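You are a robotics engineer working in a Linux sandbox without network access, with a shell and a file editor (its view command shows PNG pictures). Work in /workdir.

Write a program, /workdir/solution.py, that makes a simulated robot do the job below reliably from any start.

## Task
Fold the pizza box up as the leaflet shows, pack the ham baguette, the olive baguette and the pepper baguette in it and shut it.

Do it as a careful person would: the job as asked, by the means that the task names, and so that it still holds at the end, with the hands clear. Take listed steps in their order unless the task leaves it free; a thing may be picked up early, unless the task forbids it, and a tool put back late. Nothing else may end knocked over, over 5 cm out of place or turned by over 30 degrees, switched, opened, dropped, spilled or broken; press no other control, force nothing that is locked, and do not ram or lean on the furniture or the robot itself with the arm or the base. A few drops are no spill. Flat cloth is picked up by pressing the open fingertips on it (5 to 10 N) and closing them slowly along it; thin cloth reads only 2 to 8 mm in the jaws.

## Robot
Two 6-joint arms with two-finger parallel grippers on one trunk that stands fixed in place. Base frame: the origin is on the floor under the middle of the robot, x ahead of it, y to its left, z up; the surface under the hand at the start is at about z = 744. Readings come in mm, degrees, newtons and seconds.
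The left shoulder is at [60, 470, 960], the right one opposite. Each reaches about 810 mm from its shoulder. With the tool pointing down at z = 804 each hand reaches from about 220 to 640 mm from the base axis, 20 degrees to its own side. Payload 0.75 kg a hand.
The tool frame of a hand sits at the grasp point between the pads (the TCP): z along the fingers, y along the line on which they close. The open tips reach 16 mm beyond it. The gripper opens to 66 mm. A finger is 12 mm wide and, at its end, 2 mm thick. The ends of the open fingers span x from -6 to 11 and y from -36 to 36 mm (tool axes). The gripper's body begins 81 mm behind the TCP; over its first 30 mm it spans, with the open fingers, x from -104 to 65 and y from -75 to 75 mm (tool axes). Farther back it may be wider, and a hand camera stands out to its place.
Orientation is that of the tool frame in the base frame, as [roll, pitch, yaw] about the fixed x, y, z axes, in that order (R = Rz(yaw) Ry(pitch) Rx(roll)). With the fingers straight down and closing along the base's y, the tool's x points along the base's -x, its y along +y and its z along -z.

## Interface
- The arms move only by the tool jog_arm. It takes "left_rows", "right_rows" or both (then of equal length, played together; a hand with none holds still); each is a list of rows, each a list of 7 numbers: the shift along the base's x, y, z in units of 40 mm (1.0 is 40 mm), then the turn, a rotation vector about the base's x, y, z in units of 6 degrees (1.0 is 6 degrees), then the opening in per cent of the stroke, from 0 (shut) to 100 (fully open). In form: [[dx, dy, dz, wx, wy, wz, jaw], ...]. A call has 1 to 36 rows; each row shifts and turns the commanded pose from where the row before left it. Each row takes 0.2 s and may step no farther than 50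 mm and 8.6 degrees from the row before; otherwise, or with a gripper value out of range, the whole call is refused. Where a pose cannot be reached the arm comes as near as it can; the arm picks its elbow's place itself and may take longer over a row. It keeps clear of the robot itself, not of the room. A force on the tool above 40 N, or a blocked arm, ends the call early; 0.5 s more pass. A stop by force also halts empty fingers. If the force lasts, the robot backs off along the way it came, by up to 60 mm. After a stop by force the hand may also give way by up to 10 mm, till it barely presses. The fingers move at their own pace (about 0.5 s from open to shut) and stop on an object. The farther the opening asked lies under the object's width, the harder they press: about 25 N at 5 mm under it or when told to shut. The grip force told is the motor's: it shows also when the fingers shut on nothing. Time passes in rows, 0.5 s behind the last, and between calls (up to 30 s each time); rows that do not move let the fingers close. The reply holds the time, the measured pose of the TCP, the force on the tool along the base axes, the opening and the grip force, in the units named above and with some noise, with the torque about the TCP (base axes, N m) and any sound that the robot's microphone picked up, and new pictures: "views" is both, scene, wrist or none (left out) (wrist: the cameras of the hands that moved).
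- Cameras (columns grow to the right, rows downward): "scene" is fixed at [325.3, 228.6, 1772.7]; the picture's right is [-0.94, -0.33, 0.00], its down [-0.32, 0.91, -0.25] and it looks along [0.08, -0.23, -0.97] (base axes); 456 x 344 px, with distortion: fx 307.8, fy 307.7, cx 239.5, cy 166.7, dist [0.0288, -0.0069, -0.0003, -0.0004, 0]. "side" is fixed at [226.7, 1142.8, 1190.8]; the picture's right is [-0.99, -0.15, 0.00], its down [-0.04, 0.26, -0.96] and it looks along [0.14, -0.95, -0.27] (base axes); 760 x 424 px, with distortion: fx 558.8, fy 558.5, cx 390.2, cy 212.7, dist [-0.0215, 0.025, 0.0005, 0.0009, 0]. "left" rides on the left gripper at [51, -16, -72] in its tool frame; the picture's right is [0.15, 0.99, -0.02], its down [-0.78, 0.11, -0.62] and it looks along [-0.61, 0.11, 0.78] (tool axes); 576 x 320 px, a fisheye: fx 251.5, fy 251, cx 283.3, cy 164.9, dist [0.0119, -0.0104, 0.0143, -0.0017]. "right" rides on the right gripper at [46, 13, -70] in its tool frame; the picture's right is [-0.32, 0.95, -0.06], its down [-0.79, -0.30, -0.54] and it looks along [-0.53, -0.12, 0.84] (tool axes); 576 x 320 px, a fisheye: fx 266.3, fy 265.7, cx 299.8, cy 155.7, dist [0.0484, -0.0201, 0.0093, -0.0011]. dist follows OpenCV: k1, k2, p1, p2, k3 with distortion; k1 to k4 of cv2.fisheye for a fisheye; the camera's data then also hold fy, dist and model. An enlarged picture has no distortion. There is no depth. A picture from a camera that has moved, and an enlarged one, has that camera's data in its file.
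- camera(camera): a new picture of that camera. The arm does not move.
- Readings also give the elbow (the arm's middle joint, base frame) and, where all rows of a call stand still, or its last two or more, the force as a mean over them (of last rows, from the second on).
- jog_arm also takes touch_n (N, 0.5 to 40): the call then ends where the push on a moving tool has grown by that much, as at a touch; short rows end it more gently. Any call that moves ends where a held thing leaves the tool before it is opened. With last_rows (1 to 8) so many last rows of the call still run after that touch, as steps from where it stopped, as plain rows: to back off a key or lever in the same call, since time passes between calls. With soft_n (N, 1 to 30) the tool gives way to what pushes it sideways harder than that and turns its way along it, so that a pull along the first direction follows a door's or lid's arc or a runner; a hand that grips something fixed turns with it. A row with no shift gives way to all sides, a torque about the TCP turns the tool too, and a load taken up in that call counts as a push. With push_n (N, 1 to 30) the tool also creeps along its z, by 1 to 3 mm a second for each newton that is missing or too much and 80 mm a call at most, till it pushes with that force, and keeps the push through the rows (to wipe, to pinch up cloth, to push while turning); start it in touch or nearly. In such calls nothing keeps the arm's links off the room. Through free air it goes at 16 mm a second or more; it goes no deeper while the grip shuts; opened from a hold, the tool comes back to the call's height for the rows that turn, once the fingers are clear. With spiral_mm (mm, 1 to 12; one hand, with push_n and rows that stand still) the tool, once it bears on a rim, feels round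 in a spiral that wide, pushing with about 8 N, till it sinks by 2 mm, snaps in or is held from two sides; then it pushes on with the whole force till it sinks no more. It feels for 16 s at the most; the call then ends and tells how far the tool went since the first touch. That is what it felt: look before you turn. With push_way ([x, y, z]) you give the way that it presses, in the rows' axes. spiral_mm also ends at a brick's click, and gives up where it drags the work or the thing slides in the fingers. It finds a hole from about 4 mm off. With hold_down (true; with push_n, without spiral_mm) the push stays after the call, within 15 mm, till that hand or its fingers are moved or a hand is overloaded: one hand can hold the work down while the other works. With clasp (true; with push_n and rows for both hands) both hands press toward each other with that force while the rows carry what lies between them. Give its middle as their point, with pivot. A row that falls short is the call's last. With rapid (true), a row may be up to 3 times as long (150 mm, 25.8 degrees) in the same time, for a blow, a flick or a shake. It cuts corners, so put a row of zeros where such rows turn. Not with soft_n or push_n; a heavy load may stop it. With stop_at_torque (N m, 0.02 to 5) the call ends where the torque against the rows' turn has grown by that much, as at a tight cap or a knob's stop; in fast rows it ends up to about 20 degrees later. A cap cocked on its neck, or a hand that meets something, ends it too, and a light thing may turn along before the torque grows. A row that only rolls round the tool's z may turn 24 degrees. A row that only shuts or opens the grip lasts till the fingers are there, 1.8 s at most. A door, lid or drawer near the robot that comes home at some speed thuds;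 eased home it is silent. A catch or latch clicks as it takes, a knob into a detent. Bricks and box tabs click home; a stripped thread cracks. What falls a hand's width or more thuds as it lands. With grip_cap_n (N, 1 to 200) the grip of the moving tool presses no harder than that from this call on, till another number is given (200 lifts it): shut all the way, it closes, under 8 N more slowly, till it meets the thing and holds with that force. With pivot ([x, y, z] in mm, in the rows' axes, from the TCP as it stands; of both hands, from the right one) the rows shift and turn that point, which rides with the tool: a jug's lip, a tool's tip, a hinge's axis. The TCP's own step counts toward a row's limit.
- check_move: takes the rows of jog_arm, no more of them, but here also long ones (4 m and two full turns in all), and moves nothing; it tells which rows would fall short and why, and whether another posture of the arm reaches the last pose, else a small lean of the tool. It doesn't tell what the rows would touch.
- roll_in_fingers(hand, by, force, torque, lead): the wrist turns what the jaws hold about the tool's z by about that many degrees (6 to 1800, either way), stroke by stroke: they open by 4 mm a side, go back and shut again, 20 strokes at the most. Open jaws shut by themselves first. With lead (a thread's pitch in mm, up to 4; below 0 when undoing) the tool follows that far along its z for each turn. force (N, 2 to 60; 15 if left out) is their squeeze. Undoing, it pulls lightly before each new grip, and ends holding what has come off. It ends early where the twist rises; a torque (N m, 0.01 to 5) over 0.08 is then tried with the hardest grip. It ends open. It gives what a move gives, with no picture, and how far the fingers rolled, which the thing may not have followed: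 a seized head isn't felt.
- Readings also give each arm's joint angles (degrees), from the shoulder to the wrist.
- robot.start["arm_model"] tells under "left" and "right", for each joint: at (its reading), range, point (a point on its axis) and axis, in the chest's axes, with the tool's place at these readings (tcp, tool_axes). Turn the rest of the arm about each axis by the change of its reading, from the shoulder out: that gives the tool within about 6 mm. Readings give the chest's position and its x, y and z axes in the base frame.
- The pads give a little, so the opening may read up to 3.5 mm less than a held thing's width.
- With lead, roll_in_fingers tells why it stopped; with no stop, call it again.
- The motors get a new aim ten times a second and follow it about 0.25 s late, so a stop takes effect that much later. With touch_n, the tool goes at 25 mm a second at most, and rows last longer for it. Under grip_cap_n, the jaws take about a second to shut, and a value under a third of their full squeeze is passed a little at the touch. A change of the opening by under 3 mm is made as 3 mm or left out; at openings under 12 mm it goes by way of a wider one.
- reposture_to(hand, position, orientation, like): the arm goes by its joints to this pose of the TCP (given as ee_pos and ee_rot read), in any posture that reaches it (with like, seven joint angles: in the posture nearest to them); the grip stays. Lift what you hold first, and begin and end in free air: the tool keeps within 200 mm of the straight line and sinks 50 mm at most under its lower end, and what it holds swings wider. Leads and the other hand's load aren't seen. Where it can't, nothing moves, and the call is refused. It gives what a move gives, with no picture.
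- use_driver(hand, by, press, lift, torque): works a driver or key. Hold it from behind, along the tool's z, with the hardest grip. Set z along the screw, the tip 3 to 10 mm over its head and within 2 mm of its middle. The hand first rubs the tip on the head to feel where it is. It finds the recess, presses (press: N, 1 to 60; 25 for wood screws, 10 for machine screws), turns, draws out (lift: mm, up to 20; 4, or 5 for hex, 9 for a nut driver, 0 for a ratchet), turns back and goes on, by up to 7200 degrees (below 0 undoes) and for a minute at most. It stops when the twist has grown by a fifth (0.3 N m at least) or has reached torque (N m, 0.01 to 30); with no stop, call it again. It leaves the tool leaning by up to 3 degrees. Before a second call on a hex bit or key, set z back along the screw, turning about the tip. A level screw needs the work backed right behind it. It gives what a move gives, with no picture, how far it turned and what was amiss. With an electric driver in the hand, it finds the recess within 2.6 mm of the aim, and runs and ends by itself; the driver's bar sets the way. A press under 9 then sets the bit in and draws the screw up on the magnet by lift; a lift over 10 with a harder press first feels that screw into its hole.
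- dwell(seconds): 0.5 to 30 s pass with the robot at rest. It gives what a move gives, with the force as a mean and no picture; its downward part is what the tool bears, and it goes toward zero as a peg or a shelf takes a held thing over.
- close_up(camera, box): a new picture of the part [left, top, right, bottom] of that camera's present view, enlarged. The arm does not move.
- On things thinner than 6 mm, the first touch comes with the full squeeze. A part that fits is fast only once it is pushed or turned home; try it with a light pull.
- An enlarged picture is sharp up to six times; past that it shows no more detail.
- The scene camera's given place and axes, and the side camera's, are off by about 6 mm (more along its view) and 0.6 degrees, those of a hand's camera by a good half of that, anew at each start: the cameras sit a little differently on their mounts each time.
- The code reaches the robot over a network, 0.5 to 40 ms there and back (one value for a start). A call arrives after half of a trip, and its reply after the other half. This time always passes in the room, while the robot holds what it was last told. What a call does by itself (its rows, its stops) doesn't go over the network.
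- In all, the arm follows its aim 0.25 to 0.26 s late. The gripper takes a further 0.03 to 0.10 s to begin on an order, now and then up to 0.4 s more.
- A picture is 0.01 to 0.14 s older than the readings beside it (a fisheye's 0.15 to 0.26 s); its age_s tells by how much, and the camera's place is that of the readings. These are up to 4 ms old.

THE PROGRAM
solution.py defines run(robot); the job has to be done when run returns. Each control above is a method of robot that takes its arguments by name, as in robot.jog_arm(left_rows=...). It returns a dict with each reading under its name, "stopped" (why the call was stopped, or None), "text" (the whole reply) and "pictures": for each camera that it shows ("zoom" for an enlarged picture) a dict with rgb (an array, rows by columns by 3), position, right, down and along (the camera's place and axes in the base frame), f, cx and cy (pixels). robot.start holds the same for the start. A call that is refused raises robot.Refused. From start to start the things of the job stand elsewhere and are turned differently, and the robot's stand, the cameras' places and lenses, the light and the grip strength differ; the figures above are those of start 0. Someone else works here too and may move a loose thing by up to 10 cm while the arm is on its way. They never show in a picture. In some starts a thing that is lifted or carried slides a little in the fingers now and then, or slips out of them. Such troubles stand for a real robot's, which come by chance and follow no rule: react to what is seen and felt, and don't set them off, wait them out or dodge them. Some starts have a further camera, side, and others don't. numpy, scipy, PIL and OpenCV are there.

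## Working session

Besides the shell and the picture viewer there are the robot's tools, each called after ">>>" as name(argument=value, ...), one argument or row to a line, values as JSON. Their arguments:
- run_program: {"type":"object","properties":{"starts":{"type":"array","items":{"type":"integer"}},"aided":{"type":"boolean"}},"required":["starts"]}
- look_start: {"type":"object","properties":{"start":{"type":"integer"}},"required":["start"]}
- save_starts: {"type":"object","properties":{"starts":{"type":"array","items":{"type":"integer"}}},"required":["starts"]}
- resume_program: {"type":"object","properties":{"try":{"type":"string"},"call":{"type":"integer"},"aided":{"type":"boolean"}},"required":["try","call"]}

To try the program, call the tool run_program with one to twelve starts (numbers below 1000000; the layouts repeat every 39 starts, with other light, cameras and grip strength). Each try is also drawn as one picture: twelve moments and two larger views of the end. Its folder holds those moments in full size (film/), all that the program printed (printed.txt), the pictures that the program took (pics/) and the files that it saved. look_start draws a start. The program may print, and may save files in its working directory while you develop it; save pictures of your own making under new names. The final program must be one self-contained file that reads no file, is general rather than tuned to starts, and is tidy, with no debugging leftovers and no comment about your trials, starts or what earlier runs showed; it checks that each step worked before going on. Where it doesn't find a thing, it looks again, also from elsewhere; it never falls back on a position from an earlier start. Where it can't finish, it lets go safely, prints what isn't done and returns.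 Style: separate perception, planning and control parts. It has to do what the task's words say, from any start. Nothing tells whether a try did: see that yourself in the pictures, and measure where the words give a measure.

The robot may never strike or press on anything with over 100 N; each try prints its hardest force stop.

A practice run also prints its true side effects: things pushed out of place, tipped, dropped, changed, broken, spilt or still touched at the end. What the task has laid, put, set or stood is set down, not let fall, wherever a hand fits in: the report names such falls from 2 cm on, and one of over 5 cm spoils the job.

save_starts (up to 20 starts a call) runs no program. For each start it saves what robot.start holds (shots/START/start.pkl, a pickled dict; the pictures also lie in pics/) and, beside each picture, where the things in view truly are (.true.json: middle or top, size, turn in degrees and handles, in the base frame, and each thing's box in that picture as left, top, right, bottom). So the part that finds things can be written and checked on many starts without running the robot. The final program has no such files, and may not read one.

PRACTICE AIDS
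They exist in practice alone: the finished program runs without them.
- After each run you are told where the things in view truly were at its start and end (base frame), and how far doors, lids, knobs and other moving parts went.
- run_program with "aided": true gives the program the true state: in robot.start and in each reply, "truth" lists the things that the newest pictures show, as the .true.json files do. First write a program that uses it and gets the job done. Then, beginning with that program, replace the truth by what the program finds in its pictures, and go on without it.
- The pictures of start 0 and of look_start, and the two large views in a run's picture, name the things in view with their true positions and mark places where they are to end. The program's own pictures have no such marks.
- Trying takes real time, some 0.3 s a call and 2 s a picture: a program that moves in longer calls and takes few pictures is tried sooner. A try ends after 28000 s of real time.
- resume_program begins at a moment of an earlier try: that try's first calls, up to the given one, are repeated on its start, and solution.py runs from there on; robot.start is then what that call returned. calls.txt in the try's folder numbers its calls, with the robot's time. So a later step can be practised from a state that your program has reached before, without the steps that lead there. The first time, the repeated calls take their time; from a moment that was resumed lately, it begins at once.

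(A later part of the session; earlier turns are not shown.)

View /tmp/m.png

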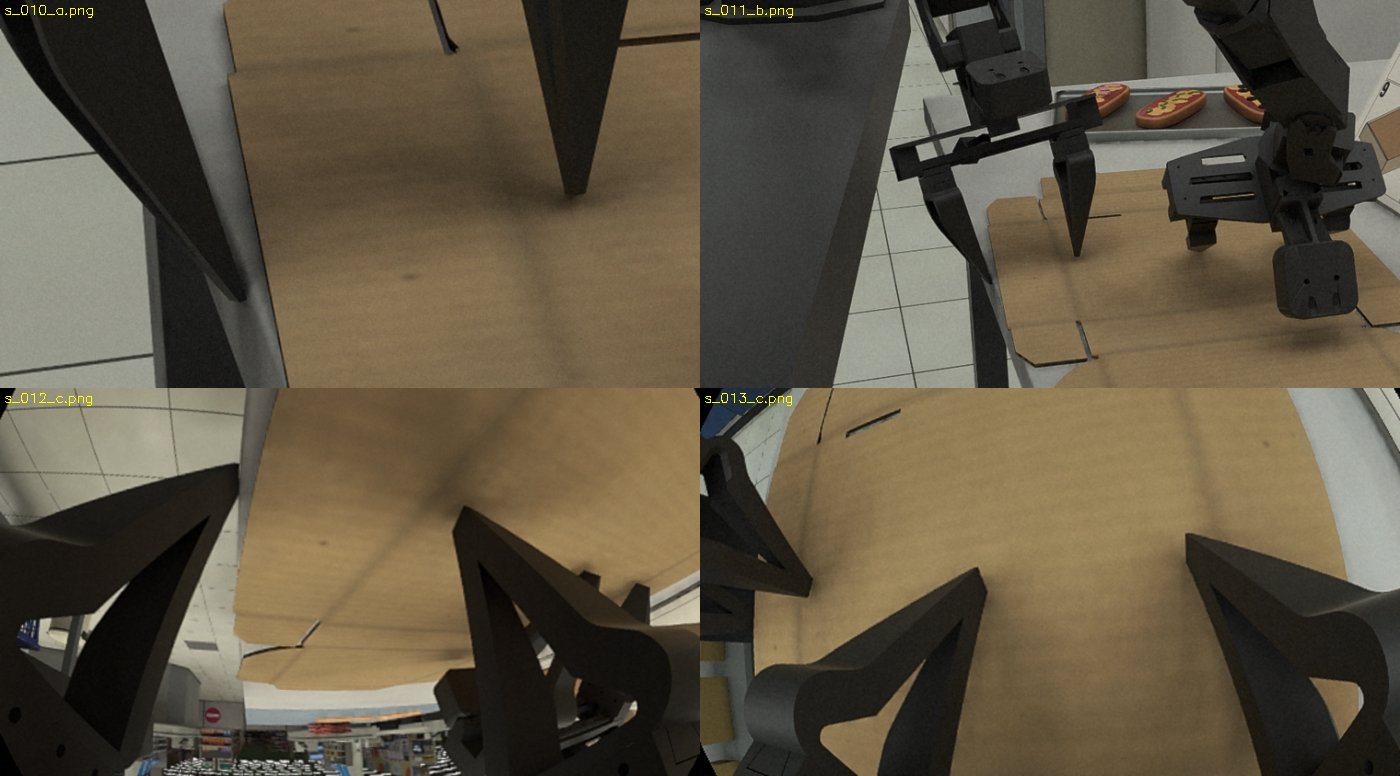

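```bash
cd /workdir && ls -la . src dev && wc -l src/*.py dev/*.py && cat src/a_kin.py src/b_box.py
```

```text
.:
total 124
drwxr-xr-x 10 agent agent  4096 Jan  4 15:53 .
drwxr-xr-x 22 root  root   4096 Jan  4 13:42 ..
drwxr-xr-x  2 agent agent  4096 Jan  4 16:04 __pycache__
drwxr-xr-x  2 agent agent  4096 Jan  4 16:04 dev
-rwxr-xr-x  1 agent agent    68 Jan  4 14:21 dry
-rwxr-xr-x  1 agent agent   259 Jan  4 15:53 last
-rwxr-xr-x  1 agent agent   184 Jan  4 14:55 mk
-rw-r--r--  1 agent agent   717 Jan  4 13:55 mont.py
drwxr-xr-x  3 agent agent  4096 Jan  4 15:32 old
drwxr-xr-x  2 agent agent  4096 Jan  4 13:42 pics
-rwxr-xr-x  1 agent agent    92 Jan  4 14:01 py
drwxr-xr-x 29 agent agent  4096 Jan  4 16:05 runs
drwxr-xr-x 41 agent agent  4096 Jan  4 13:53 shots
-rw-r--r--  1 agent agent 63548 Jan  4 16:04 solution.py
drwxr-xr-x  2 agent agent  4096 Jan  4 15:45 src
drwxr-xr-x  3 agent agent  4096 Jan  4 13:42 start0

dev:
total 100
drwxr-xr-x  2 agent agent 4096 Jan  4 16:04 .
drwxr-xr-x 10 agent agent 4096 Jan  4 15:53 ..
-rw-r--r--  1 agent agent 6697 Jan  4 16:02 dbg.py
-rw-r--r--  1 agent agent 1782 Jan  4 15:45 dry.py
-rw-r--r--  1 agent agent 1056 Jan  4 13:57 e1.py
-rw-r--r--  1 agent agent 1514 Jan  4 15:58 e10.py
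-rw-r--r--  1 agent agent  238 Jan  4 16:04 e11.py
-rw-r--r--  1 agent agent 1267 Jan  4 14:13 e2.py
-rw-r--r--  1 agent agent  954 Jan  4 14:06 e3.py
-rw-r--r--  1 agent agent 2398 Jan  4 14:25 e4.py
-rw-r--r--  1 agent agent 1785 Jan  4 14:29 e5.py
-rw-r--r--  1 agent agent 2946 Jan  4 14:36 e6.py
-rw-r--r--  1 agent agent 2580 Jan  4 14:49 e7.py
-rw-r--r--  1 agent agent 1058 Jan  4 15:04 e8.py
-rw-r--r--  1 agent agent  397 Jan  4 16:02 e9.py
-rw-r--r--  1 agent agent 2582 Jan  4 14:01 fit0.py
-rw-r--r--  1 agent agent  723 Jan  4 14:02 fit1.py
-rw-r--r--  1 agent agent  698 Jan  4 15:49 forces.py
-rw-r--r--  1 agent agent 1019 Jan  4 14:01 kin0.py
-rw-r--r--  1 agent agent 1683 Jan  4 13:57 lib0.py
-rw-r--r--  1 agent agent  652 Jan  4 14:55 res.py
-rw-r--r--  1 agent agent 1149 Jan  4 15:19 shape.py
-rw-r--r--  1 agent agent  792 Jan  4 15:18 top.py
-rw-r--r--  1 agent agent 1897 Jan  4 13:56 u.py

src:
total 68
drwxr-xr-x  2 agent agent  4096 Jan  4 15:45 .
drwxr-xr-x 10 agent agent  4096 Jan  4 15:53 ..
-rw-r--r--  1 agent agent  6842 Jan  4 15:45 a_kin.py
-rw-r--r--  1 agent agent  5347 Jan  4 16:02 b_box.py
-rw-r--r--  1 agent agent 10531 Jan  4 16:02 d_stroke.py
-rw-r--r--  1 agent agent 11649 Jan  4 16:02 e_plan.py
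-rw-r--r--  1 agent agent  9030 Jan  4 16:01 f_ctl.py
-rw-r--r--  1 agent agent  4106 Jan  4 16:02 g_job.py
  179 src/a_kin.py
  124 src/b_box.py
  197 src/d_stroke.py
  221 src/e_plan.py
  192 src/f_ctl.py
   89 src/g_job.py
   92 dev/dbg.py
   40 dev/dry.py
   21 dev/e1.py
   23 dev/e10.py
    5 dev/e11.py
   21 dev/e2.py
   19 dev/e3.py
   40 dev/e4.py
   30 dev/e5.py
   49 dev/e6.py
   41 dev/e7.py
   19 dev/e8.py
    9 dev/e9.py
   43 dev/fit0.py
   12 dev/fit1.py
   10 dev/forces.py
   17 dev/kin0.py
   32 dev/lib0.py
    5 dev/res.py
   13 dev/shape.py
   12 dev/top.py
   37 dev/u.py
 1592 total
from dataclasses import dataclass, field, replace
from itertools import product

import cv2
import numpy as np
from scipy.ndimage import map_coordinates
from scipy.optimize import least_squares
from scipy.spatial.transform import Rotation

# ======================================================================================
# Geometry and kinematics (millimetres and degrees throughout)
# ======================================================================================

HANDS = ("left", "right")
UP = np.array([0.0, 0.0, 1.0])
DOWN = np.diag([-1.0, 1.0, -1.0])
FLANGE = np.array([[0.0, 0.0, 1.0], [0.0, 1.0, 0.0], [-1.0, 0.0, 0.0]])
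UPPER_ARM = np.array([60.0, 0.0, 300.0])
FOREARM = 300.0
HAND = 199.8
TIP = 16.0
STROKE = 66.0
JOINT_LOW = np.array([-120.0, -70.0, 26.0, -168.0, 16.0, -168.0])
JOINT_HIGH = np.array([120.0, 67.0, 160.0, 168.0, 121.0, 168.0])


def vec(*values):
    return np.array(values, float)


def unit(v):
    return v / np.maximum(np.linalg.norm(v, axis=-1, keepdims=True), 1e-12)


def sin(angle):
    return np.sin(np.radians(angle))


def cos(angle):
    return np.cos(np.radians(angle))


def atan2(y, x):
    return np.degrees(np.arctan2(y, x))


def wrap(angle, period=360.0):
    return (angle + period / 2) % period - period / 2


def rx(angle):
    c, s = cos(angle), sin(angle)
    return np.array([[1, 0, 0], [0, c, -s], [0, s, c]])


def ry(angle):
    c, s = cos(angle), sin(angle)
    return np.array([[c, 0, s], [0, 1, 0], [-s, 0, c]])


def rz(angle):
    c, s = cos(angle), sin(angle)
    return np.array([[c, -s, 0], [s, c, 0], [0, 0, 1]])


def turn(rotvec):
    """Rotation matrix of a rotation vector."""
    return cv2.Rodrigues(np.radians(np.asarray(rotvec, float)))[0]


def turn_of(matrix):
    """Rotation vector of a rotation matrix."""
    return np.degrees(Rotation.from_matrix(matrix).as_rotvec())


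def lean(heading, tilt):
    """Rotation that swings a downward tool's tip by `tilt` towards `heading`."""
    return turn(tilt * vec(sin(heading), -cos(heading), 0))


class Chain:
    """Kinematics of one six-joint arm."""

    def __init__(self, shoulder):
        self.shoulder = np.asarray(shoulder, float)

    def frames(self, q):
        """Points on and directions of the joint axes, then the TCP's place and axes."""
        r0 = rz(q[0])
        elbow = self.shoulder + r0 @ ry(q[1]) @ UPPER_ARM
        r2 = r0 @ ry(q[1] + q[2] - 90)
        wrist = elbow + FOREARM * r2[:, 0]
        r4 = r2 @ rx(q[3]) @ ry(q[4])
        points = np.array([self.shoulder, self.shoulder, elbow, wrist, wrist, wrist])
        axes = np.array([UP, r0[:, 1], r0[:, 1], r2[:, 0], r4[:, 1], r4[:, 0]])
        return points, axes, wrist + HAND * r4[:, 0], r4 @ rx(q[5]) @ FLANGE

    def pose(self, q):
        return self.frames(q)[2:]

    def jacobian(self, q):
        points, axes, tcp, _ = self.frames(q)
        return np.c_[np.radians(np.cross(axes, tcp - points)), axes].T

    def gravity(self, q):
        """Approximate torque of the arm's own weight on each joint."""
        points, axes, tcp, rot = self.frames(q)
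        masses = ((0.79, points[1] + 0.69 * (points[2] - points[1]), 2),
                  (0.73, points[2] + 0.62 * (points[3] - points[2]), 3),
                  (0.72, tcp + rot @ vec(-10, 0, -100), 6))
        torque = np.zeros(6)
        for mass, centre, n in masses:
            arm = centre - points[:n]
            torque[:n] += 9.81e-3 * mass * (arm[:, 0] * axes[:n, 1] - arm[:, 1] * axes[:n, 0])
        return torque

    def joints(self, tcp, rot):
        """Joint angles (elbow up, wrist bent down) for any number of poses; NaN if out of reach."""
        wrist = tcp - HAND * rot[..., 2] - self.shoulder
        upper, span = np.linalg.norm(UPPER_ARM), np.linalg.norm(wrist, axis=-1)
        span = np.where((span > 60) & (span < upper + FOREARM - 0.5), span, np.nan)
        crook = atan2(UPPER_ARM[0], UPPER_ARM[2])
        rise = np.degrees(np.arccos((upper ** 2 + span ** 2 - FOREARM ** 2) / (2 * upper * span)))
        bend = np.degrees(np.arccos((upper ** 2 + FOREARM ** 2 - span ** 2) / (2 * upper * FOREARM)))
        q0 = atan2(wrist[..., 1], wrist[..., 0])
        q1 = 90 - atan2(wrist[..., 2], np.hypot(wrist[..., 0], wrist[..., 1])) - rise - crook
        q2 = 180 - bend + crook
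        c0, s0, c2, s2 = (f(a)[..., None] for a in (q0, q1 + q2 - 90) for f in (cos, sin))
        x, y, z = np.moveaxis(rot @ FLANGE.T, -2, 0)
        x, y = c0 * x + s0 * y, c0 * y - s0 * x
        x, z = c2 * x - s2 * z, s2 * x + c2 * z
        q4 = atan2(np.hypot(x[..., 1], x[..., 2]), x[..., 0])
        return np.stack([q0, q1, q2, atan2(y[..., 0], -z[..., 0]), q4, atan2(x[..., 1], x[..., 2])], -1)

    def tip_pose(self, q):
        tcp, rot = self.pose(q)
        return tcp + TIP * rot[:, 2], rot

    def solve(self, tip, rot):
        return self.joints(tip - TIP * rot[..., 2], rot)


# The hand's rail, motor, bracket and camera, as blocks in tool axes from between the fingertips.
HAND_PARTS = np.array([[[-30, -75, -121], [30, 75, -97]], [[-33, -33, -250], [33, 33, -121]],
                       [[-104, -22, -158], [-30, 22, -108]], [[30, -28, -115], [66, 28, -78]]], float)


def finger_size(depth):
    """Half the width, and the thickness, of a finger so far behind its tip."""
    return np.minimum(6 + 0.35 * depth, 27), np.minimum(2 + 0.43 * depth, 26)


def finger_points(gap, depths):
    return np.array([(sx * finger_size(d)[0], sy * (gap / 2 + finger_size(d)[1]), -d)
                     for d in depths for sx in (-1, 1) for sy in (-1, 1)])


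BODY_POINTS = np.array([corner for part in HAND_PARTS for corner in product(*part.T)]
                       + [(x, y, -97) for x in (-30, 30) for y in (-40, 0, 40)]
                       + [(x, y, -185) for x in (-33, 33) for y in (-33, 33)] + [(0, -75, -97), (0, 75, -97)])
SHUT_HAND, OPEN_HAND = (np.r_[finger_points(gap, (0, 15, 32, 57)), BODY_POINTS] for gap in (0, STROKE))


def hand_points(tips, rots, gaps):
    """Points on the hand's surface, for each of several poses."""
    shapes = SHUT_HAND + (OPEN_HAND - SHUT_HAND) * (gaps / STROKE)[:, None, None]
    return tips[:, None] + shapes @ rots.transpose(0, 2, 1)


def hand_distance(points, tips, rots, gaps, spared=0.0):
    """Distance of points from the hand in each of several poses; the `spared` end of the fingers is left out."""
    x, y, z = np.moveaxis((points - tips[:, None]) @ rots, -1, 0)
    width, thickness = finger_size(np.maximum(-z, 0))
    beyond = np.abs(y) - gaps[:, None] / 2
    distance = np.maximum.reduce([np.abs(x) - width, -beyond, beyond - thickness, z + spared, -97 - z])
    for low, high in HAND_PARTS:
        faces = [np.maximum(a - v, v - b) for v, a, b in zip((x, y, z), low, high)]
        distance = np.minimum(distance, np.maximum.reduce(faces))
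    return distance

# ======================================================================================
# The box: its cut, in the frame of its base (x to the far side, y to the front wall)
# ======================================================================================

CARD = 3.2


def mirrored(half):
    return half + [(-x, y) for x, y in reversed(half)]


def cut_panels():
    """Each panel's parent, a point on its crease, its way from the crease, and its flat outline."""
    panels = {
        "base": (None, (0, 0), (0, 1), mirrored([(91.5, -96.5), (91.5, 96.5)])),
        "front": ("base", (0, 96.5), (0, 1), mirrored([(93, 96.5), (93, 144.5)])),
        "rim": ("front", (0, 144.5), (0, 1), mirrored([(88.6, 144.5), (88.6, 151.4)])),
        "inner": ("rim", (0, 151.4), (0, 1), mirrored([(88.6, 151.4), (86, 196.4)])),
        "back": ("base", (0, -96.5), (0, -1), mirrored([(91, -145), (91, -96.5)])),
        "lid": ("back", (0, -145), (0, -1), mirrored([(87.3, -326.2), (87.3, -145)])),
        "flap": ("lid", (0, -326.2), (0, -1), mirrored([(70.7, -365.3), (82, -326.2)]))}
    for s, side in ((1, "far"), (-1, "near")):
        for name, parent, crease, way, outline in (
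                (side, "base", (91.5, 0), (1, 0), [(91.5, -93.2), (139.5, -93.2), (139.5, 93.2), (91.5, 93.2)]),
                (side + " front ear", side, (116.3, 93.2), (0, 1),
                 [(94.8, 93.2), (137.9, 93.2), (137.9, 132.5), (128, 152.3), (94.8, 152.3)]),
                (side + " back ear", side, (116.3, -93.2), (0, -1),
                 [(94.8, -147.5), (128, -147.5), (137.9, -129), (137.9, -93.2), (94.8, -93.2)]),
                (side + " wing", "lid", (87.3, -236), (1, 0),
                 [(87.3, -318.5), (127.2, -304.3), (127.2, -194), (120.5, -180), (112, -166.5), (102.5, -156.5),
                  (87.3, -150.5)])):
            panels[name] = (parent, (s * crease[0], crease[1]), (s * way[0], way[1]),
                            [(s * x, y) for x, y in outline][::s])
    return {name: (parent, vec(*crease, 0), vec(*way, 0), np.c_[outline, np.zeros(len(outline))])
            for name, (parent, crease, way, outline) in panels.items()}


def outline_points(outline, step):
    """Points along a closed outline, and the outward normal at each."""
    points, normals = [], []
    for a, b in zip(outline, np.roll(outline, -1, 0)):
        count = int(np.ceil(np.linalg.norm(b - a) / step))
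        points += [a + (b - a) * (i + 0.5) / count for i in range(count)]
        normals += [np.cross(unit(b - a), UP)] * count
    return np.array(points), np.array(normals)


PANELS = cut_panels()
SURFACES = {name: np.concatenate([outline, outline_points(outline, 10)[0],
                                  outline_points((outline + outline.mean(0)) / 2, 30)[0]])
            for name, (_, _, _, outline) in PANELS.items()}


class Box:
    """Where the box stands (the table's point under its middle) and how far each crease is folded."""

    def __init__(self, origin, yaw, folds=None):
        self.origin, self.yaw = np.array(origin, float), float(yaw)
        self.folds = dict(folds or dict.fromkeys(PANELS, 0.0))

    @property
    def rot(self):
        return rz(self.yaw)

    def at(self, x, y, z=0.0):
        return self.origin + self.rot @ vec(x, y, z)

    def local(self, points):
        return (points - self.origin) @ self.rot

    def folded(self, changes):
        return Box(self.origin, self.yaw, {**self.folds, **changes})

    def frame(self, name):
        """Rotation and shift that take a panel's flat coordinates to the base frame."""
        parent, crease, way, _ = PANELS[name]
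        if parent is None:
            return self.rot, self.origin + CARD / 2 * UP
        rot, shift = self.frame(parent)
        fold = turn(self.folds[name] * vec(way[1], -way[0], 0))
        return rot @ fold, shift + rot @ (crease - fold @ crease)

    def place(self, name, points):
        rot, shift = self.frame(name)
        return np.asarray(points, float) @ rot.T + shift


    def crease(self, name):
        """A crease's middle and its axes: out to the unfolded panel, along the crease, and to the inside."""
        parent, crease, way, _ = PANELS[name]
        return self.place(parent, crease), self.frame(parent)[0] @ np.c_[way, np.cross(UP, way), UP]

    def surface(self):
        return np.concatenate([self.place(name, points) for name, points in SURFACES.items()])

    def standing(self):
        return [wall for wall in ("far", "near", "front") if self.folds[wall] > 65]

    def at_origin(self):
        return Box(np.zeros(3), 0, self.folds)


class Block:
    """A convex obstacle, as planes with outward normals."""

    def __init__(self, normals, points):
        self.normals = unit(np.array(normals, float))
        self.offsets = (self.normals * points).sum(1)

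    def distance(self, points):
        return (points @ self.normals.T - self.offsets).max(-1)


def upright_block(centre, yaw, size, slanted=False):
    """A block standing on `centre`; a slanted one slopes down to its own -y edge."""
    normals = np.r_[np.eye(3), -np.eye(3)[:2]]
    points = normals * size * vec(0.5, 0.5, 1)
    if slanted:
        normals[4] = 0, -size[2], size[1]
    return Block(normals @ rz(yaw).T, centre + points @ rz(yaw).T)


PLATFORM = Block([(1, 0, 0), UP], [vec(172, 0, 0), 838 * UP])
```

```bash
cd /workdir && cat src/d_stroke.py src/e_plan.py
```

```text
# ======================================================================================
# Planning: strokes, each in many variants, in the frame of the box
# ======================================================================================

ROLL = 21.0
FRONT = ("front", "rim", "inner", "far front ear", "near front ear")


@dataclass
class Key:
    """A pose of the hand, the folds expected there, the push to give, and mm a row on the way to it."""
    tip: np.ndarray
    rot: np.ndarray
    gap: float
    folds: dict = field(default_factory=dict)
    push: np.ndarray = field(default_factory=lambda: np.zeros(3))
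    step: float = 8.0
    mark: str = ""


@dataclass
class Stroke:
    """Keys to go through, the panels that the fingers may touch, and the hardest push with its place."""
    keys: list
    touches: tuple
    cost: float = 0.0
    load: tuple = (np.zeros(3), np.zeros(3))

    def poses(self):
        return tuple(np.array([getattr(key, name) for key in self.keys]) for name in ("tip", "rot", "gap"))


def both_ways_round(strokes):
    return strokes + [replace(s, keys=[replace(key, rot=key.rot @ rz(180)) for key in s.keys]) for s in strokes]


def hold_strokes(heading):
    """Open fingertips on the base, the hand leaning back from about `heading`."""
    rots = [rz(h) @ DOWN for h in range(0, 180, 45)]
    rots += [lean(heading + h, tilt) @ rz(heading + h) @ DOWN for h in (-45, -15, 15, 45) for tilt in (15, 28, 42)]
    return both_ways_round([Stroke([Key(vec(x, y, CARD), rot, STROKE)], ("base",))
                            for x, y, rot in product((-50, -25, 0, 25, 50), (-66, -33, 0, 33, 66), rots)])


def wall_grips(box):
    """Jaws astride a standing wall, ready to shut on it."""
    strokes = []
    for wall, along, roll, tilt in product(box.standing(), (-55, 0, 55), (-40, -20, 0, 20, 40), (-10, 0)):
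        middle, axes = box.crease(wall)
        angle = box.folds[wall]
        rot = axes @ lean(180, 90 - angle + tilt) @ lean(90, roll) @ rz(-90) @ DOWN
        key = Key(middle + axes @ vec(30 * cos(angle) - 3.5 * (wall == "front"), along, 30 * sin(angle)), rot, 36.0)
        strokes.append(Stroke([key], FRONT if wall == "front" else (wall,), -tilt / 20))
    return both_ways_round(strokes)


class Hook:
    """The inner face of the outer finger at a panel's edge; places are taken from a crease on the table."""

    def __init__(self, box, panel, along, way):
        middle, self.axes = box.crease(panel)
        self.origin, self.panel, self.way = middle + along * self.axes[:, 1], panel, way

    def key(self, out, up, slope, roll, skew=0.0, gap=STROKE, push=(0, 0), **more):
        rot = self.axes @ rz(self.way * skew) @ lean(180, slope) @ lean(90, self.way * roll) @ rz(-90) @ DOWN
        tip = self.origin + self.axes @ vec(out, 0, up) + rot @ vec(6 * self.way, -gap / 2, 0)
        return Key(tip, rot, gap, push=self.axes @ vec(-push[0], 0, push[1]), **more)

    def catch(self, length, slope, push):
        """One corner of the tip presses on the edge and lifts it as the hand rolls; the other slips under."""
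        table, press = -CARD / 2, (push, -2)
        return [self.key(length + 9, 40, slope, 0, 12),
                self.key(length + 9, 7, slope, 0, 12),
                self.key(length + 9, table, slope, 0, 12, push=(0, -5), step=3, mark="touch"),
                self.key(length + 1.5, table, slope, 0, 12, push=(push, -3), step=2, mark="touch"),
                self.key(length + 1.0, table, slope, ROLL / 2, 12, push=press, step=2),
                self.key(length + 0.3, table, slope, ROLL, 12, push=press, step=2, mark="rolled"),
                self.key(length - 1.8, table, slope, ROLL, 0, push=press, step=2, mark="caught")]

    def under_edge(self, length, angle, depth, slope, roll, **more):
        """The edge, `length` from the crease and raised by `angle`, lies `depth` up the finger."""
        face = min(slope + 5, 90 - angle)
        out = length * cos(angle) + CARD / 2 * sin(angle) - depth * sin(face)
        up = length * sin(angle) - CARD / 2 * cos(angle) - depth * cos(face)
        return self.key(out, up, slope, roll, folds={self.panel: angle}, **more)

    def load(self, length, newtons):
        return self.origin + length * self.axes[:, 0], -newtons * self.axes[:, 0]


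def lifted(key, height, shift=0.0, **more):
    return replace(key, tip=key.tip + height * UP + shift, **{"push": np.zeros(3), "step": 12.0, "mark": "", **more})


def side_strokes(box, side):
    """Catch a side wall and bend it well past upright, so that it springs back to standing."""
    strokes = []
    for along, way, slope in product((-70, -35, 0, 35, 70), (1, -1), (16, 12, 8)):
        hook = Hook(box, side, along, way)
        keys = hook.catch(48, slope, 18)
        for angle, depth, gap, push in ((12, 4, 66, (17, 4.5)), (22, 4, 66, (17, 4.5)), (36, 5, 66, (16, 1)),
                                        (52, 8, 66, (9, 0)), (75, 14, 50, (5, 0)), (100, 14, 26, (4, 0)),
                                        (120, 14, 26, (4, -2)), (138, 14, 26, (4, -4))):
            keys.append(hook.under_edge(48, angle, depth, slope, ROLL, gap=gap, push=push, step=2 + angle / 35))
        keys[-1].mark = "crease"
        keys += [hook.under_edge(48, angle, 12, slope, ROLL, gap=26) for angle in (110, 80)]
        keys.append(lifted(keys[-1], 40, 8 * hook.axes[:, 0]))
        strokes.append(Stroke(keys, (side,), (16 - slope) / 16, hook.load(48, 18)))
    return both_ways_round(strokes)


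def poke(spot, normal, rot, depth, **more):
    """The shut fingers, over their last `depth`, lie against a panel's outer face at `spot`."""
    corners = (finger_points(0, (0, depth)) + vec(0, 0, depth / 2)) @ rot.T
    return Key(spot + depth / 2 * rot[:, 2] - (CARD / 2 + (corners @ normal).max()) * normal, rot, 0.0, **more)


def ear_strokes(box, ear):
    """Sweep an ear in with the shut fingers, well past square."""
    _, crease, way, _ = PANELS[ear]
    spot = crease + 33 * way + vec(11 * np.sign(crease[0]), 0, 0)
    angles = [*np.linspace(box.folds[ear], 138, 7), 105, 70]
    states = [box.folded({ear: angle}) for angle in angles]
    faces = [(state.place(ear, spot), state.frame(ear)[0][:, 2]) for state in states]
    strokes = []
    for (heading, tilt), spin in product([(0, 0), *product(range(0, 360, 45), (14, 28))], (0, 60, 120)):
        rot = lean(heading, tilt) @ rz(spin) @ DOWN
        keys = [poke(place, normal, rot, 21, folds={ear: angle}) for angle, (place, normal) in zip(angles, faces)]
        keys[-3].mark = "crease"
        keys[0] = lifted(keys[0], 0, -9 * faces[0][1])
        keys = [lifted(keys[0], 45), *keys, lifted(keys[-1], 50, -6 * faces[-1][1])]
        strokes.append(Stroke(keys, (ear,), (tilt / 45) ** 2, (faces[1][0], 2.5 * faces[1][1])))
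    return both_ways_round(strokes)


def front_strokes(box, _):
    """Raise the front wall, roll rim and inner wall over the ears, and squeeze the tabs home."""
    strokes = []
    for along, way, slope, roll in product((-15, 15), (1, -1), (20, 14, 8), (0, 12, 24)):
        hook = Hook(box, "front", along, way)
        keys = hook.catch(100, slope, 13)
        for length, angle, depth, push in ((99.5, 10, 4, (10, 1.5)), (98, 25, 6, (8, 2)), (98, 45, 13, (4, 2)),
                                           (99, 68, 17, (2, 0)), (100, 90, 17, (2, 0))):
            keys.append(hook.under_edge(length, angle, depth, slope, np.interp(angle, (45, 90), (ROLL, roll)),
                                        push=push, step=3 + angle / 15))

        def on_inner(rim, inner, lever):
            folds = {"front": 90, "rim": rim, "inner": inner}
            spot = box.folded(folds).place("inner", PANELS["inner"][1] + vec(0, lever, -CARD / 2))
            return *((spot - hook.origin) @ hook.axes)[::2], folds

        for rim, gap in ((25, 66), (50, 50), (72, 20), (90, 0)):
            out, up, folds = on_inner(rim, 0, 32)
            keys.append(hook.key(out, up, slope * (1 - rim / 120), roll, gap=gap, folds=folds, step=5,
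                                 push=(6 * cos(rim), -6 * sin(rim)), mark="rim"))
        for inner in (0, 25, 45, 65, 90):
            out, up, folds = on_inner(90, inner, 32)
            tilt = -10 * (1 - inner / 90)
            gap = (CARD / 2 + 6 * max(1 - inner / 45, 0) - out) / cos(tilt)
            keys.append(hook.key(out + gap * cos(tilt), up - gap * sin(tilt), tilt, roll, gap=gap, folds=folds,
                                 step=4, push=(0, -7 * cos(inner)), mark="inner"))
        keys.append(replace(keys[-1], gap=0.0, mark="squeeze"))
        keys.append(replace(keys[-1], gap=30.0, mark="open"))
        keys.append(lifted(keys[-1], 70))
        strokes.append(Stroke(keys, FRONT, (roll / 40) ** 2 + (20 - slope) / 20, hook.load(100, 13)))
    return both_ways_round(strokes)


def on_flap(box, hook, back, lid, flap, pull=0.0, **more):
    """The jaws are shut on the lid's flap, from its edge."""
    folds = {"back": back, "lid": lid, "flap": flap}
    state = box.folded(folds)
    tip = state.place("flap", vec(hook.origin[0], PANELS["flap"][1][1] - 13, 0))
    rot = hook.key(0, 0, 90 - back - lid - flap, 0).rot
    return Key(tip, rot, 0.0, folds, -pull * state.frame("lid")[0][:, 1], **more)


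def back_strokes(box, _):
    """Catch the lid's flap, grip it, and pull back wall and lid up, far enough to start the lid's crease."""
    strokes = []
    for along, way, slope in product((-35, 0, 35), (1, -1), (20, 12)):
        hook = Hook(box, "back", along, way)
        keys = hook.catch(269, slope, 11)
        for length, angle, depth, tilt, roll, push in ((269, 3, 4, 34, ROLL, 6), (268, 10, 12, 50, 12, 2),
                                                       (267, 24, 27, 60, 0, 0)):
            keys.append(hook.under_edge(length, angle, depth, tilt, roll, push=(push, 0), step=3 + angle / 3, mark="up"))
        keys.append(on_flap(box, hook, 14, 12, 3, step=5, mark="grip"))
        keys += [on_flap(box, hook, *folds, step=20, mark="pull")
                 for folds in ((36, 6, 0, 6), (54, 3, 0, 5), (72, 2, 0, 3), (91, 2, 0, 2), (91, 22, 0), (91, 42, 0))]
        keys[-1].mark = "crease"
        keys += [on_flap(box, hook, *folds, step=24) for folds in ((80, 30, 0), (66, 24, 0), (52, 20, 0))]
        keys.append(replace(keys[-1], gap=STROKE, step=8, mark="open"))
        keys.append(lifted(keys[-1], 0, -50 * keys[-1].rot[:, 2]))
        strokes.append(Stroke(keys, ("lid", "flap"), (20 - slope) / 20, hook.load(269, 11)))
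    return both_ways_round(strokes)


# ======================================================================================
# Planning: the choice of hands, strokes, the box's place, and routes through the air
# ======================================================================================


def penalty(margin, comfortable):
    """Nothing for a comfortable margin, rising to 3 as it shrinks, and endless where there is none."""
    return np.where(margin >= 0, 3 * np.clip(1 - margin / comfortable, 0, 1) ** 2, np.inf)


def posture_cost(q):
    """Cost of joint paths (..., keys, 6) that come near the joints' limits or the wrist's dead point."""
    margins = np.minimum(q - JOINT_LOW, JOINT_HIGH - q).min(-2)
    jump = np.abs(np.diff(q, axis=-2)).max((-1, -2), initial=0)
    return penalty(margins, vec(5, 7, 5, 20, 14, 10)).sum(-1) + penalty(60 - jump, 35)


def spared_points(touches):
    return np.concatenate([np.full(len(points), 97.0 * (name in touches)) for name, points in SURFACES.items()])


@dataclass
class Room:
    """What stands round the box, and the outline of the table as far as it is known."""
    blocks: list
    table: np.ndarray

    def clearance(self, points):
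        return np.minimum.reduce([block.distance(points) for block in self.blocks])

    def inset(self, point):
        return cv2.pointPolygonTest(self.table.astype(np.float32), (float(point[0]), float(point[1])), True)


@dataclass
class Plan:
    cost: float = np.inf
    box: Box = None
    worker: str = None
    stroke: Stroke = None
    holder: str = None
    hold: Stroke = None


class Planner:
    """Picks among the variants of a stroke, for the box where it stands or where it could be slid to."""

    def __init__(self, chains, room, box, places=None):
        self.chains, self.room, self.box = chains, room, box
        self.places = places or [box]
        self.rots = np.array([place.rot for place in self.places])
        self.origins = np.array([place.origin for place in self.places])
        self.surfaces = {}

    def surface(self, folds):
        tag = tuple(folds.items())
        if tag not in self.surfaces:
            self.surfaces[tag] = self.box.at_origin().folded(folds).surface()
        return self.surfaces[tag]

    def everywhere(self, points, which=slice(None)):
        return self.origins[which, None] + points @ self.rots[which].transpose(0, 2, 1)

    def cost(self, hand, stroke, surfaces=None):
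        """Cost of a stroke for one hand, at each place."""
        tips, rots, gaps = stroke.poses()
        cost = posture_cost(self.chains[hand].solve(self.everywhere(tips), self.rots[:, None] @ rots))
        good = np.isfinite(cost)
        if not good.any():
            return cost
        points = hand_points(tips, rots, gaps)
        if surfaces is None:
            surfaces = np.array([self.surface(key.folds) for key in stroke.keys])
        card = hand_distance(surfaces, tips, rots, gaps, spared_points(stroke.touches))
        card = np.where(surfaces[..., 2] > CARD, card, np.inf).min()
        cost += stroke.cost + penalty(card - 3, 10) + penalty(points[:, 8:, 2].min() - 4, 6)
        if np.isfinite(cost).any():
            cost[good] += penalty(self.room.clearance(self.everywhere(points.reshape(-1, 3), good)).min(1) - 5, 14)
        return cost

    def place_cost(self, states):
        """Cost of sliding the box to each place, and of its raised panels coming near other things there."""
        shift = np.linalg.norm(self.origins - self.box.origin, axis=1)
        swing = np.abs([place.yaw - self.box.yaw for place in self.places])
        raised = self.everywhere(states[states[:, 2] > 3 * CARD][::5])
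        return (shift + swing > 1) + shift / 150 + swing / 50 + penalty(self.room.clearance(raised).min(1), 12)

    def with_holder(self, strokes):
        """The best stroke for one hand together with a hold on the base for the other."""
        states = np.unique(np.concatenate([self.surface(key.folds) for key in strokes[0].keys]).round(), axis=0)
        place_cost, best = self.place_cost(states), Plan()
        every_state = np.array([self.surface(key.folds) for key in strokes[0].keys[::2]])
        for worker, holder in (HANDS, HANDS[::-1]):
            works = sorted(((self.cost(worker, s) + place_cost, s) for s in strokes), key=lambda w: w[0].min())
            if works[0][0].min() >= best.cost:
                continue
            towards = -self.box.local(self.chains[holder].shoulder)
            holds = [(self.cost(holder, h, every_state), h) for h in hold_strokes(atan2(towards[1], towards[0]))]
            holds = [(cost, h) for cost, h in holds if np.isfinite(cost).any()]
            if not holds:
                continue
            hold_costs = np.array([cost for cost, _ in holds])
            held = tuple(np.concatenate(part) for part in zip(*(h.poses() for _, h in holds)))
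            for cost, stroke in works[:40]:
                if cost.min() >= best.cost:
                    break
                twist = np.cross(stroke.load[0] - held[0], stroke.load[1])[:, 2]
                pair = penalty(hands_apart(stroke.poses(), held) - 6, 22) + (twist / 650) ** 2
                total = cost + hold_costs + pair[:, None]
                h, p = np.unravel_index(total.argmin(), total.shape)
                if total[h, p] < best.cost:
                    best = Plan(total[h, p], self.places[p], worker, stroke, holder, holds[h][1])
        return best

    def for_sliding(self):
        """The hand and the hold, on a wall if one stands, that suit all the places."""
        options = []
        for hand in HANDS:
            towards = -self.box.local(self.chains[hand].shoulder)
            for hold in wall_grips(self.box.at_origin()) or hold_strokes(atan2(towards[1], towards[0])):
                key = hold.keys[0]
                q = self.chains[hand].solve(self.everywhere(key.tip[None])[:, 0], self.rots @ key.rot)
                cost = self.cost(hand, hold).max() + posture_cost(q) + 4 * key.rot[2, 2] + np.linalg.norm(key.tip) / 200
                options.append((cost, hand, hold))
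        cost, hand, hold = min(options, key=lambda option: option[0])
        if not np.isfinite(cost):
            raise Trouble("no hand can slide the box")
        return hand, hold


def hands_apart(moving, standing):
    """For each standing pose of one hand, its least distance from the other hand in all its moving poses."""
    one = hand_distance(hand_points(*standing).reshape(-1, 3), *moving).min(0).reshape(len(standing[0]), -1)
    return np.minimum(one.min(1), hand_distance(hand_points(*moving).reshape(-1, 3), *standing).min(1))


def places_within_sliding(box, room):
    """Places that the box can be slid to without leaving the table or meeting other things."""
    shape = box.at_origin().surface()[::3]
    least = [min(8.0, block.distance(box.origin + shape @ box.rot.T).min()) for block in room.blocks]
    shifts = np.array(list(product(range(-144, 145, 12), range(-75, 226, 25), [0])), float)
    shifts = shifts[[room.inset(box.origin + shift) > min(45, room.inset(box.origin) - 1) for shift in shifts]]
    places = []
    for swing in range(-63, 64, 9) if box.standing() else [0]:
        free = np.ones(len(shifts), bool)
        for part in (1, 0.66, 0.33):
            points = box.origin + part * shifts[free, None] + shape @ rz(box.yaw + part * swing).T
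            free[free] = np.all([b.distance(points).min(1) >= d - 0.1 for b, d in zip(room.blocks, least)], axis=0)
        if abs(box.yaw + swing) < max(45, abs(box.yaw) + 1):
            places += [Box(box.origin + shift, box.yaw + swing, box.folds) for shift in shifts[free]]
    return places


def in_base_frame(keys, box):
    return [replace(key, tip=box.at(*key.tip), rot=box.rot @ key.rot, push=box.rot @ key.push) for key in keys]


class Route:
    """An arm's way through the air, row by row, by straight lines in its joints."""

    def __init__(self, chain, corners, gaps):
        self.joints = [corners[0]]
        for a, b in zip(corners, corners[1:]):
            rates = np.array([chain.jacobian(a + t * (b - a)) @ (b - a) for t in (0, 0.5, 1)]).reshape(3, 2, 3)
            rows = int(max((np.linalg.norm(rates, axis=2) / (42, 7.6)).max(), np.abs(b - a).max() / 11)) + 1
            self.joints += list(np.linspace(a, b, rows + 1)[1:])
        frames = [chain.frames(q) for q in self.joints]
        self.gaps = np.linspace(*gaps, len(frames))
        self.rots = np.array([frame[3] for frame in frames])
        self.tips = np.array([frame[2] for frame in frames]) + TIP * self.rots[:, :, 2]
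        self.forearm = np.array([np.linspace(frame[0][2], frame[0][3], 8) for frame in frames])
        self.points = hand_points(self.tips, self.rots, self.gaps)

    def distance(self, points, rows=slice(None)):
        """Least distance of points (the same for all rows, or a set for each) from hand and forearm."""
        hand = hand_distance(points, self.tips[rows], self.rots[rows], self.gaps[rows]).min(1)
        forearm = np.linalg.norm(points[..., None, ::2, :] - self.forearm[rows, :, None], axis=-1).min((1, 2)) - 35
        return np.minimum(hand, forearm)


def crowding(clearances, wanted):
    """Cost of a way that comes nearer to something than `wanted`, and nearer than its own ends do."""
    rows = np.arange(len(clearances))
    allowed = np.minimum(wanted, np.minimum(clearances[0] + 2 * rows, clearances[-1] + 2 * rows[::-1]))
    return 2 * (allowed - clearances).max() + 200 * np.any(clearances < np.minimum(allowed, 4) - 1)


def parked(hand):
    return vec(-12 if hand == "left" else 12, -8, 105, 0, 70, 0)


def plan_routes(chains, room, box, starts, goals):
    """Rows of (joints, gap) that take the hands from their starts to their goals, each a (joints, gap)."""
    card, options = box.surface(), []
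    card = card[card[:, 2] > box.origin[2] + CARD] if max(box.folds.values()) > 10 else card[::8]
    for hand in HANDS:
        (a, from_gap), (b, to_gap) = starts[hand], goals.get(hand, starts[hand])
        rise, back = vec(0, -1, 0, 0, 0, 0), vec(0, -1, 1, 0, 0, 0)
        detours = [[]] + [[a + up * rise + near * back, b + up * rise + near * back]
                          for up, near in ((5, 0), (12, 0), (24, 0), (40, 0), (10, 15), (20, 30))]
        detours += [[a + up * rise, parked(hand), b + up * rise] for up in (10, 30)]
        routes = [Route(chains[hand], [a, *detour, b], (from_gap, to_gap))
                  for detour in (detours if hand in goals else [[]])]
        costs = [crowding(np.minimum.reduce([r.distance(card), room.clearance(r.points).min(1),
                                             r.points[..., 2].min(1) - box.origin[2]]), 25) for r in routes]
        options.append(sorted(zip(costs, routes), key=lambda option: option[0] + len(option[1].joints)))
    best = np.inf, None
    for (cost_a, a), (cost_b, b) in product(*options):
        for waits in ((0, 0), (0, len(a.joints) // 2), (len(b.joints) // 2, 0), (0, len(a.joints)), (len(b.joints), 0)):
            length = max(waits[0] + len(a.joints), waits[1] + len(b.joints))
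            if cost_a + cost_b + length >= best[0]:
                continue
            i, j = (np.clip(np.arange(length) - wait, 0, len(r.joints) - 1) for wait, r in zip(waits, (a, b)))
            apart = np.minimum(a.distance(b.points[j], i), b.distance(a.points[i], j))
            cost = cost_a + cost_b + length + crowding(apart, 30)
            if cost < best[0]:
                best = cost, {hand: [(r.joints[k], r.gaps[k]) for k in rows[1:]]
                              for hand, r, rows in zip(HANDS, (a, b), (i, j)) if hand in goals}
    return best
```

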